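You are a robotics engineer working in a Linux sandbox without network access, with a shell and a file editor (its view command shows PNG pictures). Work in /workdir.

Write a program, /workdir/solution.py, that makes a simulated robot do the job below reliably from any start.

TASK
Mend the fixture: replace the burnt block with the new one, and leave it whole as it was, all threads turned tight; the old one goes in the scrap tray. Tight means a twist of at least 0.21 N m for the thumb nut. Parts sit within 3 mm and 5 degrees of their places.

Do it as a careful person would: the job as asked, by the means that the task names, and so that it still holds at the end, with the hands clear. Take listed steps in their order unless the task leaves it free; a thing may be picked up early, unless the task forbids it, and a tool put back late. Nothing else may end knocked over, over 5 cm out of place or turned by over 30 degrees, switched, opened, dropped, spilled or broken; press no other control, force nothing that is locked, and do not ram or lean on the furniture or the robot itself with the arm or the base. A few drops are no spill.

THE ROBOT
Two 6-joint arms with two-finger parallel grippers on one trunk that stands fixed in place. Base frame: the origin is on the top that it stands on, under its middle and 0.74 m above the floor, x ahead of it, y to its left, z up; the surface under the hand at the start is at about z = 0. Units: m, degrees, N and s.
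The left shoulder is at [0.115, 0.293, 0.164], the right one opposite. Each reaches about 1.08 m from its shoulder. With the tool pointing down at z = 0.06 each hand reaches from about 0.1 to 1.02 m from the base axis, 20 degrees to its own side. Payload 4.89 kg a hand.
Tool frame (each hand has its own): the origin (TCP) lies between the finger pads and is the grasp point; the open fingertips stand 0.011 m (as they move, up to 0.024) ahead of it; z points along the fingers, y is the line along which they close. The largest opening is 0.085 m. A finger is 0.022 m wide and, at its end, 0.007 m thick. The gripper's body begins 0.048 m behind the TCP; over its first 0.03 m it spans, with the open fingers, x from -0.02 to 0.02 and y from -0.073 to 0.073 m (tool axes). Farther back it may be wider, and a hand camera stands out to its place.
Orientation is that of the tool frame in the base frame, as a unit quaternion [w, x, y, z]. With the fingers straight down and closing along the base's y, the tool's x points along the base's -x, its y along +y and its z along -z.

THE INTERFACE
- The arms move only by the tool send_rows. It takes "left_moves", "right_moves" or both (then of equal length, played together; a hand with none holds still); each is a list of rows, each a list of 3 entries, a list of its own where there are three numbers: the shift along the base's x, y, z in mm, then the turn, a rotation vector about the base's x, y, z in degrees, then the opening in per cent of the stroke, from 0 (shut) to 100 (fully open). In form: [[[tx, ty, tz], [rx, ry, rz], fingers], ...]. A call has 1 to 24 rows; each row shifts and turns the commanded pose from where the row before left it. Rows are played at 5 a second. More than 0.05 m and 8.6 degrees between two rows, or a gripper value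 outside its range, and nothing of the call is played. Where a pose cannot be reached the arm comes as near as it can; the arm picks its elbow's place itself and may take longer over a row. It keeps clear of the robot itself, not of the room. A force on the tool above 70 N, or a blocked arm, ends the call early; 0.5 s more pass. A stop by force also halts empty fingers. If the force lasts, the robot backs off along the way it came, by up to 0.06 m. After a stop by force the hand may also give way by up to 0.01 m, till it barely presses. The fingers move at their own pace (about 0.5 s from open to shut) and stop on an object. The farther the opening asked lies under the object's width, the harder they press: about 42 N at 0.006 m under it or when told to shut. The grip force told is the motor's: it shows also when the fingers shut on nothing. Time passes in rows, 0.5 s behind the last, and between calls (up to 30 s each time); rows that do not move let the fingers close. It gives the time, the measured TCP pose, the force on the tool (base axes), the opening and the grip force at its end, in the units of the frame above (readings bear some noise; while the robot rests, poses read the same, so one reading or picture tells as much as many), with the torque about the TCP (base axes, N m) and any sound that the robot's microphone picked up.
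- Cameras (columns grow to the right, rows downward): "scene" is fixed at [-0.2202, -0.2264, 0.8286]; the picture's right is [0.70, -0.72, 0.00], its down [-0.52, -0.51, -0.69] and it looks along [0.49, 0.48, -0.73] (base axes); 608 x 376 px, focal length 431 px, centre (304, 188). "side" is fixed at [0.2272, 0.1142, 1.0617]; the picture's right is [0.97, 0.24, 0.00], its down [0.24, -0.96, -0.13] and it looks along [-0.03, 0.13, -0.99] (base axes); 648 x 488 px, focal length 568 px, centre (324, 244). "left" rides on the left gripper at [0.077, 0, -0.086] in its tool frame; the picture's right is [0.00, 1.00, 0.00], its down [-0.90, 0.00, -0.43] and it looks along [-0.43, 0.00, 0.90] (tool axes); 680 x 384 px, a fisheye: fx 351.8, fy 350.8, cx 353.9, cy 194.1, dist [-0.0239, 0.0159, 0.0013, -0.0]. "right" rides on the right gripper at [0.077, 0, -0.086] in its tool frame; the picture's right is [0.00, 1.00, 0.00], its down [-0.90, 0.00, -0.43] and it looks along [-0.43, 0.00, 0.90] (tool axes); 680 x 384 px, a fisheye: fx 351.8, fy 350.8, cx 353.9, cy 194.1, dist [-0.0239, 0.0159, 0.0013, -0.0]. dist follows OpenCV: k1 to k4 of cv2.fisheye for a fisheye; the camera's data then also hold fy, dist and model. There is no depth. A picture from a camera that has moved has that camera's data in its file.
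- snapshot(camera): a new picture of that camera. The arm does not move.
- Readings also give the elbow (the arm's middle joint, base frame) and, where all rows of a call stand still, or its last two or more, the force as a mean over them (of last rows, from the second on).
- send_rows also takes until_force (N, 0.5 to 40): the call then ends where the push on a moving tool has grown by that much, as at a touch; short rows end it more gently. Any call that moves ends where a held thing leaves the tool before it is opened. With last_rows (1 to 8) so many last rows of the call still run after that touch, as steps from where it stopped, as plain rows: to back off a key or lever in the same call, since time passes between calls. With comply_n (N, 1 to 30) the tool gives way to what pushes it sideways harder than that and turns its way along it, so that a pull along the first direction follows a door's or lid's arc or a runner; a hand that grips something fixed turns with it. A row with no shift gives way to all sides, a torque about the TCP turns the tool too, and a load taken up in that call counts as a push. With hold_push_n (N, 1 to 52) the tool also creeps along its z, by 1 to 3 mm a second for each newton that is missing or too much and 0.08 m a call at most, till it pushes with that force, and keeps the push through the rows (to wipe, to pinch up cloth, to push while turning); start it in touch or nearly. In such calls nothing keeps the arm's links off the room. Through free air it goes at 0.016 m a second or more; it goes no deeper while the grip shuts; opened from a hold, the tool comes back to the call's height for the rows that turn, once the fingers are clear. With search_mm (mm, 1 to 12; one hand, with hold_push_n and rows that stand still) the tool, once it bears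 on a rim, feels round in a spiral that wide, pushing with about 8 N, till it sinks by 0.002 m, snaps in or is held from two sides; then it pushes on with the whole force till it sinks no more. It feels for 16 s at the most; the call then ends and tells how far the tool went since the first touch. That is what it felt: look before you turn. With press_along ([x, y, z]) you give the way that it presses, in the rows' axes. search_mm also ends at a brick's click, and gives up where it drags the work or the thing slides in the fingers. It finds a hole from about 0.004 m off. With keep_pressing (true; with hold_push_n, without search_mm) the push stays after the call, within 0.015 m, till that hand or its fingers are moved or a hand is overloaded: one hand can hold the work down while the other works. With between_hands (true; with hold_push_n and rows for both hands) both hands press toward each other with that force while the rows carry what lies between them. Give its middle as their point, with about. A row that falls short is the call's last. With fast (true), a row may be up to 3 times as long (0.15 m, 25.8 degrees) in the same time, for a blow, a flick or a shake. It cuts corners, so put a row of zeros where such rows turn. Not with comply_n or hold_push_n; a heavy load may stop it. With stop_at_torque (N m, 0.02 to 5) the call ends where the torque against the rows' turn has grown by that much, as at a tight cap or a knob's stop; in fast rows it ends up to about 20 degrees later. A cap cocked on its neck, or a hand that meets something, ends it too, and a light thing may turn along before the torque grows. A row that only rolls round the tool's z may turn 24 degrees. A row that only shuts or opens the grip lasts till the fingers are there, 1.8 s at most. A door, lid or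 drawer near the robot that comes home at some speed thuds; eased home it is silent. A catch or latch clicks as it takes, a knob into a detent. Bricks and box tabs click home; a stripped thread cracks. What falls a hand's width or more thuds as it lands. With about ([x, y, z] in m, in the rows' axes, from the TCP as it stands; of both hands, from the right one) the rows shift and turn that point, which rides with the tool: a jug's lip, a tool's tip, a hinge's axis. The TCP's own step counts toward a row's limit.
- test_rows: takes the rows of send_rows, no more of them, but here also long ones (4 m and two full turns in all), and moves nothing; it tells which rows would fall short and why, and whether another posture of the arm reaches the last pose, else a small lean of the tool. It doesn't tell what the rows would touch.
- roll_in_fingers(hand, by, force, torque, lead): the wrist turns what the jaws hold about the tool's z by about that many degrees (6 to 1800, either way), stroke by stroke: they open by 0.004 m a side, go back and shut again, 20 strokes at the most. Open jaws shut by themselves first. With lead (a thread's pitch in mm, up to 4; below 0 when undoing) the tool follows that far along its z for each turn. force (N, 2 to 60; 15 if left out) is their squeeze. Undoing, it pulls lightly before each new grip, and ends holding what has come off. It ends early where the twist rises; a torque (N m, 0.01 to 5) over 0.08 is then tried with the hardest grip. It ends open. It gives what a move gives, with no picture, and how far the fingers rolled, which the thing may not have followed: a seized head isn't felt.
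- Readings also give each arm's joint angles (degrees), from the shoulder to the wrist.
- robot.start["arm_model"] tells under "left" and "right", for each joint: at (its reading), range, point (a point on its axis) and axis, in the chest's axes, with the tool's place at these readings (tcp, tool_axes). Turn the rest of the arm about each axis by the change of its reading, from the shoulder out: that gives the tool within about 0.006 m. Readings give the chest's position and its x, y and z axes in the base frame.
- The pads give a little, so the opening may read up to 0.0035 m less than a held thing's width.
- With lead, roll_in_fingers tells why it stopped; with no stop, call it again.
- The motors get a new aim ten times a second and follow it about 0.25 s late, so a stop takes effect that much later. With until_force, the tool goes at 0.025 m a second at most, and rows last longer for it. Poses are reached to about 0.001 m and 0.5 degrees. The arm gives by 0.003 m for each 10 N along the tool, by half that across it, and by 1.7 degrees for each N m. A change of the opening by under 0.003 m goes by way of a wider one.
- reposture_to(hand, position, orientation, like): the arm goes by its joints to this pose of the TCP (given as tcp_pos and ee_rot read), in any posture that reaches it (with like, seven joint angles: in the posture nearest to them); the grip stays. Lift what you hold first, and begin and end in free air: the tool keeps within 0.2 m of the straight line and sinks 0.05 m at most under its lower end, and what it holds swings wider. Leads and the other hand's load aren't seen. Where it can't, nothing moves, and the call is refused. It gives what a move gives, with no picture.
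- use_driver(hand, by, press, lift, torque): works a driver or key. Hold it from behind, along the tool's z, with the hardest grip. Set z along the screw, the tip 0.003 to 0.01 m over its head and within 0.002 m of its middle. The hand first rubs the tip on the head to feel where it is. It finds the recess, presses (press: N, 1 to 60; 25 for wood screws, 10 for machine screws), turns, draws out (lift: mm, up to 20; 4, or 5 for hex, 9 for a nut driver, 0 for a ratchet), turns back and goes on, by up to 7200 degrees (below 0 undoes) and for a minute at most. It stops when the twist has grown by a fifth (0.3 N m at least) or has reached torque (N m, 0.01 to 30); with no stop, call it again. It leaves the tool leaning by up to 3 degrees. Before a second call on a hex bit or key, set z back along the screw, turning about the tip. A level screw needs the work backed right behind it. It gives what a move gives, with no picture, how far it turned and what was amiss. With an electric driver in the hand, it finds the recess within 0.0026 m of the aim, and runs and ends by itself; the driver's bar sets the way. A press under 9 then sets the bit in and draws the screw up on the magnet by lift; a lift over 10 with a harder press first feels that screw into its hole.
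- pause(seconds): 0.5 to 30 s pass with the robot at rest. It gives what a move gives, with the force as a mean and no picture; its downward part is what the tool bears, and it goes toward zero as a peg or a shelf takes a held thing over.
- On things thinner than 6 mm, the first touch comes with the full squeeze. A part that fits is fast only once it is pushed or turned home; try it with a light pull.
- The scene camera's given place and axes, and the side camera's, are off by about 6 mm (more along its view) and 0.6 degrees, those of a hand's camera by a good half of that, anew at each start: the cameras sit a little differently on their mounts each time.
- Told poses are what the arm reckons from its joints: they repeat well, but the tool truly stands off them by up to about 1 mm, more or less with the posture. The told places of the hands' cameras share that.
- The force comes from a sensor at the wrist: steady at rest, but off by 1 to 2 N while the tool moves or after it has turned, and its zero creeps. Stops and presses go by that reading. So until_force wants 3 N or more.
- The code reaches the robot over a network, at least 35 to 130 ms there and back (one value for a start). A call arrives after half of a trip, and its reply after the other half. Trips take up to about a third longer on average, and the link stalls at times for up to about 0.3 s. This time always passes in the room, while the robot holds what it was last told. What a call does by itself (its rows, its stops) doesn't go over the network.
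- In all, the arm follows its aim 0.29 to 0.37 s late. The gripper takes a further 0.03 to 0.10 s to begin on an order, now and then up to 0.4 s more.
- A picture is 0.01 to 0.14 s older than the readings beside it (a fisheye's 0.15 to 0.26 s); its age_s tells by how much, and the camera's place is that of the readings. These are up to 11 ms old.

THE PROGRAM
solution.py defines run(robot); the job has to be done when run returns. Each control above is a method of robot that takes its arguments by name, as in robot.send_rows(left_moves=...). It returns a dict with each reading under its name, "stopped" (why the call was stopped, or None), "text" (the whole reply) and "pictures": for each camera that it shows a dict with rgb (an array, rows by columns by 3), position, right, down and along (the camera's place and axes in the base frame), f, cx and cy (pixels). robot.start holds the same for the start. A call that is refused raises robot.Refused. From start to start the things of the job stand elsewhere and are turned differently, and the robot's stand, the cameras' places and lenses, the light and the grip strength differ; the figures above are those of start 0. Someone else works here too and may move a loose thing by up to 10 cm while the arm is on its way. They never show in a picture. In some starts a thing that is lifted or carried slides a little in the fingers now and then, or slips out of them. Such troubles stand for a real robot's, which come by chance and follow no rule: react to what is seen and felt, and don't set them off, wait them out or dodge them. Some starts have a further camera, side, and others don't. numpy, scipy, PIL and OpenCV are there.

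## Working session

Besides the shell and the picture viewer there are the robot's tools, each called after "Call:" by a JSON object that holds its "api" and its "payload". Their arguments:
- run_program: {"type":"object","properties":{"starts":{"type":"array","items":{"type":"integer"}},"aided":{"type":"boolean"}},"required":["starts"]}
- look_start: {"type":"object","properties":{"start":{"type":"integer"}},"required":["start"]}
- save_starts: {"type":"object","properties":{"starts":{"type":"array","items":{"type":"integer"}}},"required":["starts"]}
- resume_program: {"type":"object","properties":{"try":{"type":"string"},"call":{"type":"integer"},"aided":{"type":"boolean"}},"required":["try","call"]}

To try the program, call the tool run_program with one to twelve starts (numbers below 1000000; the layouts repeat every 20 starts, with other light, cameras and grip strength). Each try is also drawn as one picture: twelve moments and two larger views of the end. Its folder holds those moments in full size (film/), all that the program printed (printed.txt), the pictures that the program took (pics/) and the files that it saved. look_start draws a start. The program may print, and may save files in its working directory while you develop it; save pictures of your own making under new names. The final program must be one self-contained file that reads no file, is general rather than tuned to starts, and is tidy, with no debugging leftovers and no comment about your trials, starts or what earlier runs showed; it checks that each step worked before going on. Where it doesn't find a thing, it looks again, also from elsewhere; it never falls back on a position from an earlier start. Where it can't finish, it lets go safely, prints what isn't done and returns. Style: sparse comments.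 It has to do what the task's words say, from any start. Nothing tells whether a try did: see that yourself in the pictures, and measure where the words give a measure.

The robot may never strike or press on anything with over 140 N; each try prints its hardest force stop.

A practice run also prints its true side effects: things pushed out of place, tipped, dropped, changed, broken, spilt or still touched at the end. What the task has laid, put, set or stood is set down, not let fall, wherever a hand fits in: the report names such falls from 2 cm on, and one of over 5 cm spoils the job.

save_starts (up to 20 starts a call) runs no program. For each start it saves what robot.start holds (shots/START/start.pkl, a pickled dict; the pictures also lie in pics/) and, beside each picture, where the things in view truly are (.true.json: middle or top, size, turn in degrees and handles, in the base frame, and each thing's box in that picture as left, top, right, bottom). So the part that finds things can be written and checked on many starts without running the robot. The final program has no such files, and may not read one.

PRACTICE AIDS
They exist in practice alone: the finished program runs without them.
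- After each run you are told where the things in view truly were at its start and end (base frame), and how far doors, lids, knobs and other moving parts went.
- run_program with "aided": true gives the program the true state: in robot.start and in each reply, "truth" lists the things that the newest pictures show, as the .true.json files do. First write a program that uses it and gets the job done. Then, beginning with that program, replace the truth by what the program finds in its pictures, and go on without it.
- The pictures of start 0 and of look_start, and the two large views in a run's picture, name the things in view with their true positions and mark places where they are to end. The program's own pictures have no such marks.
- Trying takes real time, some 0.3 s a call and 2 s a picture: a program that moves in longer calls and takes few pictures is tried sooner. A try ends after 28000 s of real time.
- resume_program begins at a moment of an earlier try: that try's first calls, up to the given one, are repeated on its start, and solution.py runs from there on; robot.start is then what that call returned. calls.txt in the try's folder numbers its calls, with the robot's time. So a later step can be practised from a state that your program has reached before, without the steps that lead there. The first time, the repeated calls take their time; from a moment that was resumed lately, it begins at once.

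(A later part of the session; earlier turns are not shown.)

```bash
cd /workdir && ls runs/024_start301 runs/024_start301/film; head -5 runs/024_start301/calls.txt | cut -c1-220; echo; grep -il "crack\|thud" runs/024_*/*.txt; echo ---; grep -i "left the tool" runs/024_*/calls.txt | cut -c1-220; echo ---; ls runs/024_start301/pics | tail -4
```

```text
runs/024_start301:
calls.txt
film
film.png
pics
printed.txt
solution.py

runs/024_start301/film:
00_0s.png
01_35s.png
02_73s.png
03_96s.png
04_137s.png
05_199s.png
06_284s.png
07_397s.png
08_551s.png
09_644s.png
10_756s.png
11_873s.png
1 1.4 s send_rows
2 2.9 s send_rows
3 3.0 s test_rows
4 5.7 s send_rows
5 5.8 s test_rows

---
---
643_right.json
643_right.png
647_right.json
647_right.png
```

Call:
{"api": "run_program", "payload": {"starts": [302,303,304,307,308,309,315,319]}}

```text
start 302: the program ran to its end; ended at 1048 s after 728 calls; force stops 0; side effects: none; picture: runs/025_start302/film.png
truly, at the start (base frame, m): new block middle [0.485, 0.116, 0.012], turned -101.0 degrees; guide plate middle [0.34, 0.15, 0.045], turned -90.0 degrees; nest frame middle [0.34, 0.15, 0.055], turned -90.0 degrees; thumb nut middle [0.34, 0.208, 0.068], turned -90.0 degrees; thumb nut middle [0.34, 0.092, 0.068], turned -90.0 degrees; burnt block middle [0.34, 0.15, 0.034], turned -90.0 degrees; head scrap top [0.247, -0.082, 0.004], turned 123.0 degrees; fixture leaflet middle [0.671, 0.1, 0.133], turned -87.0 degrees
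truly, at the end (base frame, m): new block middle [0.34, 0.15, 0.034], turned -90.0 degrees; guide plate middle [0.34, 0.15, 0.045], turned -90.0 degrees; nest frame middle [0.34, 0.15, 0.055], turned -89.0 degrees; thumb nut middle [0.34, 0.208, 0.068], turned -106.0 degrees; thumb nut middle [0.34, 0.092, 0.068], turned 75.0 degrees; burnt block middle [0.247, -0.082, 0.016], turned -147.0 degrees; head scrap top [0.247, -0.082, 0.004], turned 123.0 degrees
Setback with the second thumb nut: stopped in row 16 (right hand): the held thing left the tool; the commanded pose is now the measured one
Setback with the guide plate: the guide plate slipped out of the fingers
The first thumb nut bears a twist of 0.33 N m.
The second thumb nut bears a twist of 0.29 N m.
The fixture is mended and the burnt block lies in the scrap tray.

start 303: the program ran to its end; ended at 843 s after 603 calls; force stops 0; side effects: none; picture: runs/025_start303/film.png
truly, at the start (base frame, m): new block middle [0.233, 0.159, 0.012], turned 74.0 degrees; guide plate middle [0.29, 0.0, 0.045], turned -90.0 degrees; nest frame middle [0.29, 0.0, 0.055], turned -90.0 degrees; thumb nut middle [0.29, 0.058, 0.068], turned -90.0 degrees; thumb nut middle [0.29, -0.058, 0.068], turned -90.0 degrees; burnt block middle [0.29, 0.0, 0.034], turned -90.0 degrees; head scrap top [0.28, -0.191, 0.004], turned 50.0 degrees; fixture leaflet middle [0.55, 0.037, 0.133], turned -106.0 degrees; scrap tray middle [0.28, -0.191, 0.013], turned 50.0 degrees
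truly, at the end (base frame, m): new block middle [0.29, 0.0, 0.034], turned -90.0 degrees; guide plate middle [0.29, 0.0, 0.045], turned -91.0 degrees; nest frame middle [0.291, 0.0, 0.055], turned -90.0 degrees; thumb nut middle [0.29, 0.058, 0.068], turned -106.0 degrees; thumb nut middle [0.29, -0.058, 0.068], turned -60.0 degrees; burnt block middle [0.279, -0.19, 0.016], turned -175.0 degrees; head scrap top [0.28, -0.191, 0.004], turned 50.0 degrees
The first thumb nut bears a twist of 0.30 N m.
The second thumb nut bears a twist of 0.36 N m.
The fixture is mended and the burnt block lies in the scrap tray.

start 304: the program ran to its end; ended at 1063 s after 726 calls; force stops 0; side effects: none; picture: runs/025_start304/film.png
truly, at the start (base frame, m): new block middle [0.409, -0.123, 0.012], turned 118.0 degrees; guide plate middle [0.34, 0.1, 0.045], turned -90.0 degrees; nest frame middle [0.34, 0.1, 0.055], turned -90.0 degrees; thumb nut middle [0.34, 0.158, 0.068], turned -90.0 degrees; thumb nut middle [0.34, 0.042, 0.068], turned -90.0 degrees; burnt block middle [0.34, 0.1, 0.034], turned -90.0 degrees; head scrap top [0.134, -0.072, 0.004], turned 139.0 degrees; fixture leaflet middle [0.573, 0.201, 0.133], turned -85.0 degrees
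truly, at the end (base frame, m): new block middle [0.34, 0.1, 0.034], turned -90.0 degrees; guide plate middle [0.34, 0.101, 0.045], turned -90.0 degrees; nest frame middle [0.34, 0.1, 0.055], turned -90.0 degrees; thumb nut middle [0.34, 0.158, 0.068], turned -153.0 degrees; thumb nut middle [0.34, 0.042, 0.068], turned -62.0 degrees; burnt block middle [0.134, -0.073, 0.016], turned -131.0 degrees; head scrap top [0.134, -0.072, 0.004], turned 139.0 degrees
Setback with the guide plate: stopped in row 19 (right hand): the held thing left the tool; the commanded pose is now the measured one
The first thumb nut bears a twist of 0.33 N m.
The second thumb nut bears a twist of 0.32 N m.
The fixture is mended and the burnt block lies in the scrap tray.

start 307: the program ran to its end; ended at 986 s after 679 calls; force stops 0; side effects: none; picture: runs/025_start307/film.png
truly, at the start (base frame, m): new block middle [0.185, -0.046, 0.012], turned -37.0 degrees; guide plate middle [0.29, 0.0, 0.045], turned -90.0 degrees; nest frame middle [0.29, 0.0, 0.055], turned -90.0 degrees; thumb nut middle [0.29, 0.058, 0.068], turned -90.0 degrees; thumb nut middle [0.29, -0.058, 0.068], turned -90.0 degrees; burnt block middle [0.29, 0.0, 0.034], turned -90.0 degrees; head scrap top [0.202, -0.291, 0.004], turned 74.0 degrees; fixture leaflet middle [0.499, 0.04, 0.133], turned -98.0 degrees
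truly, at the end (base frame, m): new block middle [0.29, 0.0, 0.034], turned -90.0 degrees; guide plate middle [0.29, 0.001, 0.045], turned -90.0 degrees; nest frame middle [0.29, 0.0, 0.055], turned -90.0 degrees; thumb nut middle [0.29, 0.058, 0.068], turned -105.0 degrees; thumb nut middle [0.29, -0.058, 0.068], turned -59.0 degrees; burnt block middle [0.202, -0.289, 0.016], turned -61.0 degrees; head scrap top [0.202, -0.291, 0.004], turned 74.0 degrees
Setback with the burnt block: the scrap tray is out of reach of this hand
The first thumb nut bears a twist of 0.30 N m.
The second thumb nut bears a twist of 0.35 N m.
The fixture is mended and the burnt block lies in the scrap tray.

start 308: the program ran to its end; ended at 987 s after 648 calls; force stops 0; side effects: none; picture: runs/025_start308/film.png
truly, at the start (base frame, m): new block middle [0.393, 0.171, 0.012], turned 177.0 degrees; guide plate middle [0.29, 0.1, 0.045], turned -90.0 degrees; nest frame middle [0.29, 0.1, 0.055], turned -90.0 degrees; thumb nut middle [0.29, 0.158, 0.068], turned -90.0 degrees; thumb nut middle [0.29, 0.042, 0.068], turned -90.0 degrees; burnt block middle [0.29, 0.1, 0.034], turned -90.0 degrees; head scrap top [0.211, -0.073, 0.004], turned 132.0 degrees; fixture leaflet middle [0.552, 0.185, 0.133], turned -89.0 degrees; scrap tray middle [0.211, -0.073, 0.013], turned 132.0 degrees
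truly, at the end (base frame, m): new block middle [0.29, 0.1, 0.034], turned -91.0 degrees; guide plate middle [0.29, 0.1, 0.045], turned -90.0 degrees; nest frame middle [0.29, 0.1, 0.055], turned -90.0 degrees; thumb nut middle [0.29, 0.158, 0.068], turned -105.0 degrees; thumb nut middle [0.29, 0.042, 0.068], turned -106.0 degrees; burnt block middle [0.21, -0.073, 0.016], turned -137.0 degrees; head scrap top [0.211, -0.073, 0.004], turned 132.0 degrees
Setback with the nest frame: the nest frame slipped out of the fingers
The first thumb nut bears a twist of 0.32 N m.
The second thumb nut bears a twist of 0.30 N m.
The fixture is mended and the burnt block lies in the scrap tray.

start 309: the program ran to its end; ended at 990 s after 696 calls; force stops 0; side effects: none; picture: runs/025_start309/film.png
truly, at the start (base frame, m): new block middle [0.394, -0.001, 0.012], turned -36.0 degrees; guide plate middle [0.29, 0.15, 0.045], turned -90.0 degrees; nest frame middle [0.29, 0.15, 0.055], turned -90.0 degrees; thumb nut middle [0.29, 0.208, 0.068], turned -90.0 degrees; thumb nut middle [0.29, 0.092, 0.068], turned -90.0 degrees; burnt block middle [0.29, 0.15, 0.034], turned -90.0 degrees; head scrap top [0.176, -0.129, 0.004], turned -5.0 degrees; fixture leaflet middle [0.579, 0.038, 0.133], turned -102.0 degrees
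truly, at the end (base frame, m): new block middle [0.29, 0.15, 0.034], turned -90.0 degrees; guide plate middle [0.29, 0.149, 0.045], turned -89.0 degrees; nest frame middle [0.29, 0.15, 0.055], turned -90.0 degrees; thumb nut middle [0.29, 0.208, 0.068], turned -153.0 degrees; thumb nut middle [0.29, 0.092, 0.068], turned -109.0 degrees; burnt block middle [0.175, -0.126, 0.016], turned -139.0 degrees; head scrap top [0.176, -0.129, 0.004], turned -5.0 degrees
The first thumb nut bears a twist of 0.33 N m.
The second thumb nut bears a twist of 0.36 N m.
The fixture is mended and the burnt block lies in the scrap tray.

start 315: the program ran to its end; ended at 978 s after 670 calls; force stops 0; side effects: none; picture: runs/025_start315/film.png
truly, at the start (base frame, m): new block middle [0.164, -0.141, 0.012], turned 74.0 degrees; guide plate middle [0.24, 0.0, 0.045], turned -90.0 degrees; nest frame middle [0.24, 0.0, 0.055], turned -90.0 degrees; thumb nut middle [0.24, 0.058, 0.068], turned -90.0 degrees; thumb nut middle [0.24, -0.058, 0.068], turned -90.0 degrees; burnt block middle [0.24, 0.0, 0.034], turned -90.0 degrees; head scrap top [0.168, -0.277, 0.004], turned -116.0 degrees; fixture leaflet middle [0.49, -0.075, 0.133], turned -101.0 degrees
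truly, at the end (base frame, m): new block middle [0.24, 0.0, 0.034], turned -90.0 degrees; guide plate middle [0.24, 0.001, 0.045], turned -90.0 degrees; nest frame middle [0.24, -0.001, 0.055], turned -90.0 degrees; thumb nut middle [0.24, 0.058, 0.068], turned -107.0 degrees; thumb nut middle [0.24, -0.058, 0.068], turned -62.0 degrees; burnt block middle [0.168, -0.278, 0.016], turned -71.0 degrees; head scrap top [0.168, -0.277, 0.004], turned -116.0 degrees
Setback with the burnt block: the scrap tray is out of reach of this hand
The first thumb nut bears a twist of 0.36 N m.
The second thumb nut bears a twist of 0.38 N m.
The fixture is mended and the burnt block lies in the scrap tray.

start 319: the program ran to its end; ended at 889 s after 631 calls; force stops 0; side effects: none; picture: runs/025_start319/film.png
truly, at the start (base frame, m): new block middle [0.153, 0.076, 0.012], turned -64.0 degrees; guide plate middle [0.34, 0.2, 0.045], turned -90.0 degrees; nest frame middle [0.34, 0.2, 0.055], turned -90.0 degrees; thumb nut middle [0.34, 0.258, 0.068], turned -90.0 degrees; thumb nut middle [0.34, 0.142, 0.068], turned -90.0 degrees; burnt block middle [0.34, 0.2, 0.034], turned -90.0 degrees; head scrap top [0.31, -0.146, 0.004], turned -87.0 degrees; fixture leaflet middle [0.579, 0.223, 0.133], turned -89.0 degrees; scrap tray middle [0.31, -0.146, 0.013], turned -87.0 degrees
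truly, at the end (base frame, m): new block middle [0.34, 0.2, 0.034], turned -90.0 degrees; guide plate middle [0.34, 0.2, 0.045], turned -90.0 degrees; nest frame middle [0.34, 0.199, 0.055], turned -91.0 degrees; thumb nut middle [0.34, 0.258, 0.068], turned -152.0 degrees; thumb nut middle [0.34, 0.142, 0.068], turned -106.0 degrees; burnt block middle [0.311, -0.146, 0.016], turned -132.0 degrees; head scrap top [0.31, -0.146, 0.004], turned -87.0 degrees
The first thumb nut bears a twist of 0.35 N m.
The second thumb nut bears a twist of 0.34 N m.
The fixture is mended and the burnt block lies in the scrap tray.
```

```bash
cd /workdir && python - <<'E'
import glob, os
from PIL import Image, ImageDraw
runs=sorted(glob.glob('runs/02[45]_start*'), key=lambda r:r[-3:])
W,H=340,192
sheet=Image.new('RGB',(W*5,H*4)); sheet2=Image.new('RGB',(W*5,210*4))
for i,r in enumerate(runs):
    p=sorted(glob.glob(r+'/pics/*.png'), key=lambda p:int(os.path.basename(p).split('_')[0]))[-1]
    im=Image.open(p).convert('RGB').resize((W,H)); ImageDraw.Draw(im).text((4,4),r[-3:],fill='yellow')
    sheet.paste(im,(i%5*W,i//5*H))
    p=sorted(glob.glob(r+'/film/*.png'))[-1]
    im=Image.open(p).convert('RGB').resize((W,210)); ImageDraw.Draw(im).text((4,14),r[-3:],fill='yellow')
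    sheet2.paste(im,(i%5*W,i//5*210))
sheet.save('dev/ends_024_025.png'); sheet2.save('dev/scenes_024_025.png')
E
cmp solution.py runs/025_start319/solution.py && cmp solution.py runs/024_start300/solution.py && echo same
```

```text
same
```

View /workdir/dev/ends_024_025.png

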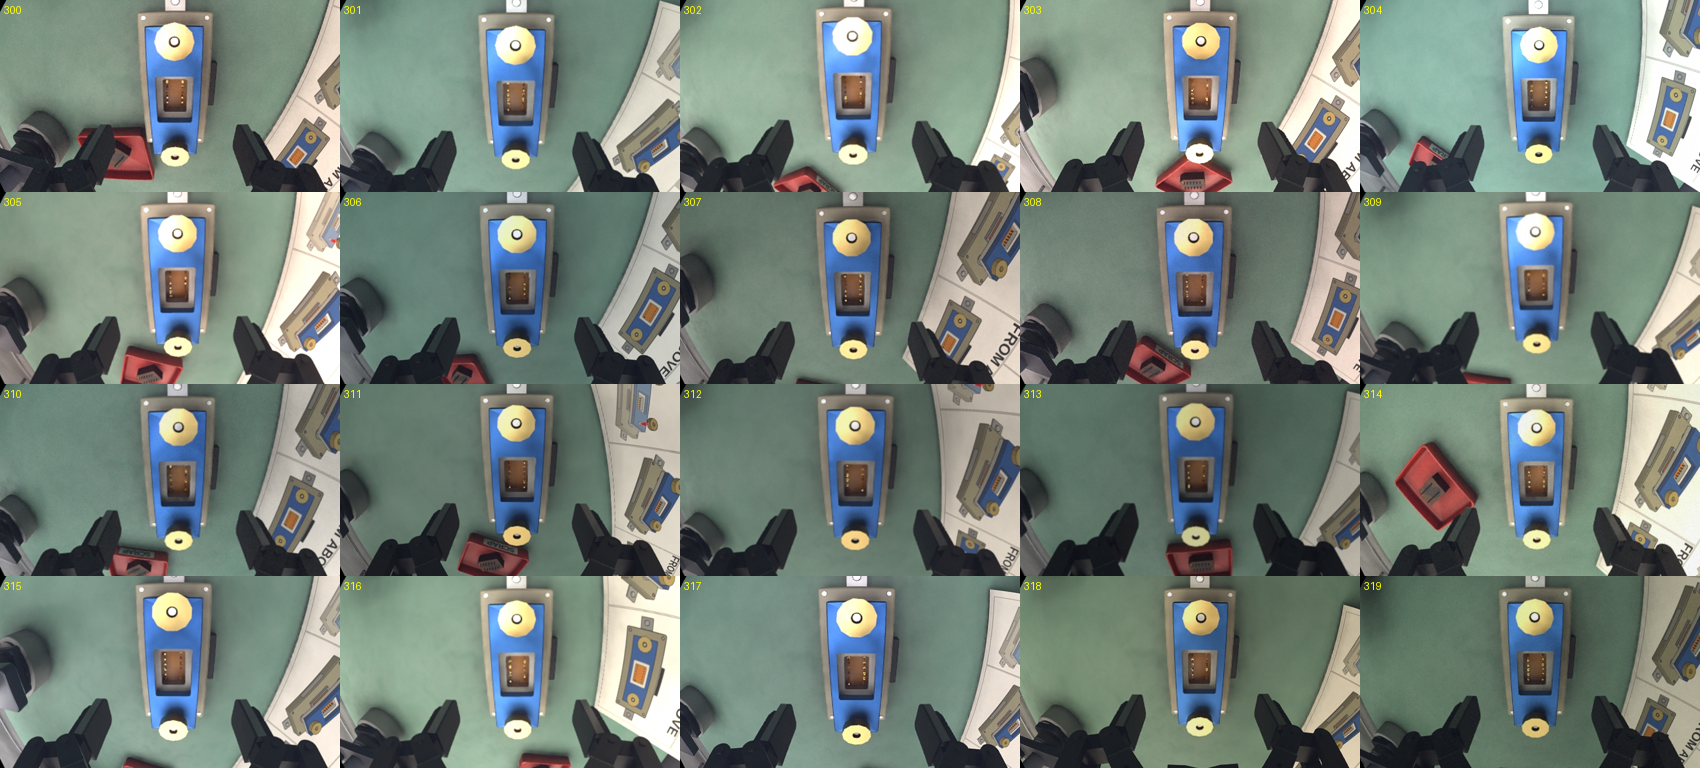

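View /workdir/dev/scenes_024_025.png

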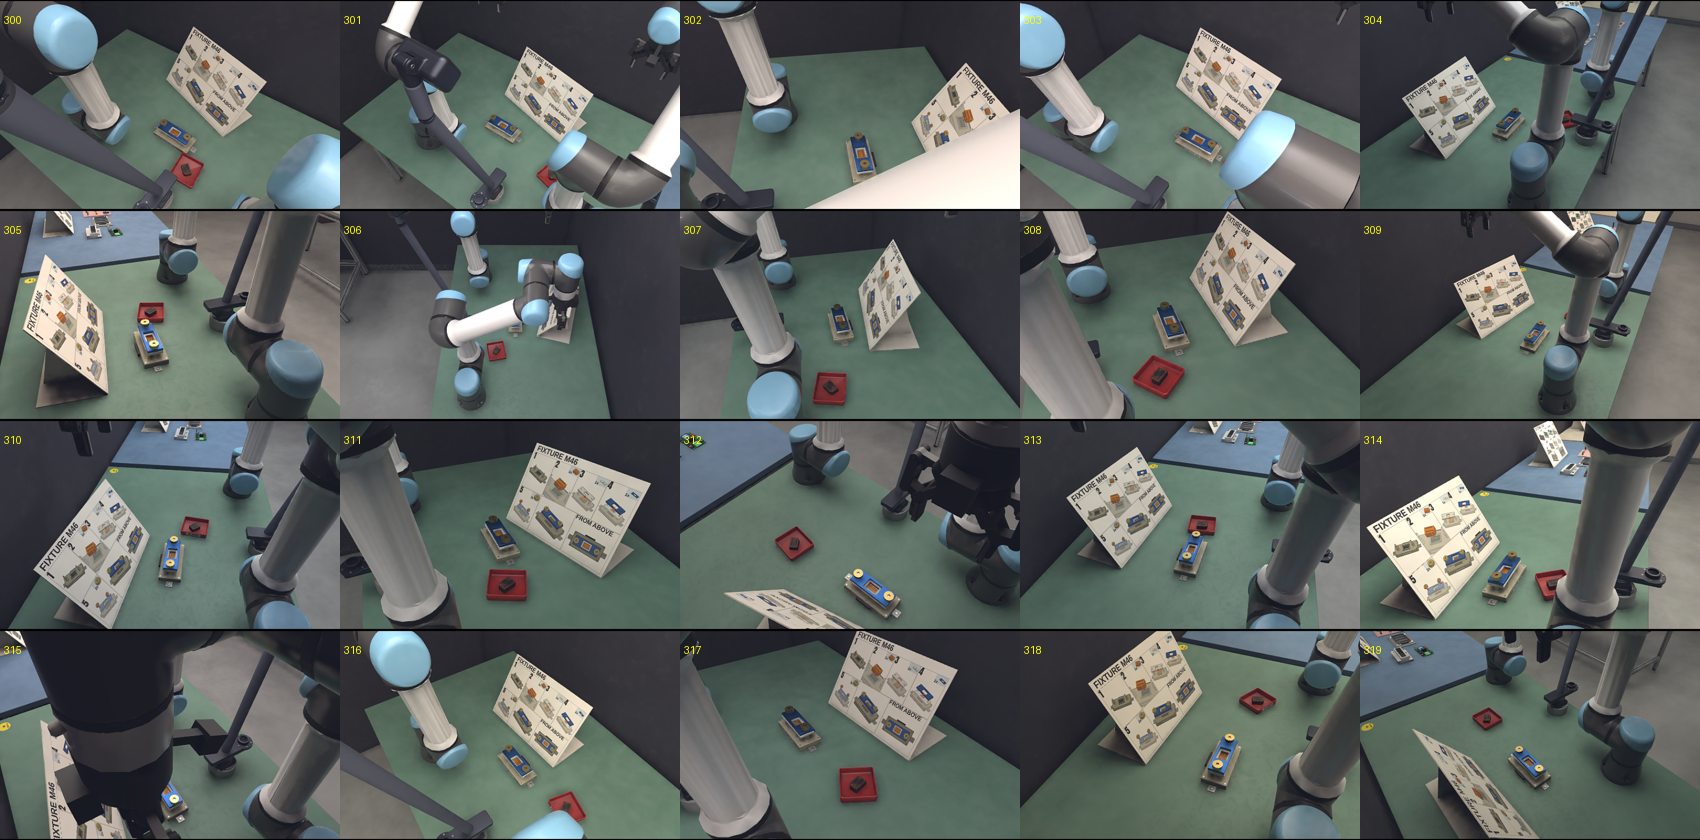

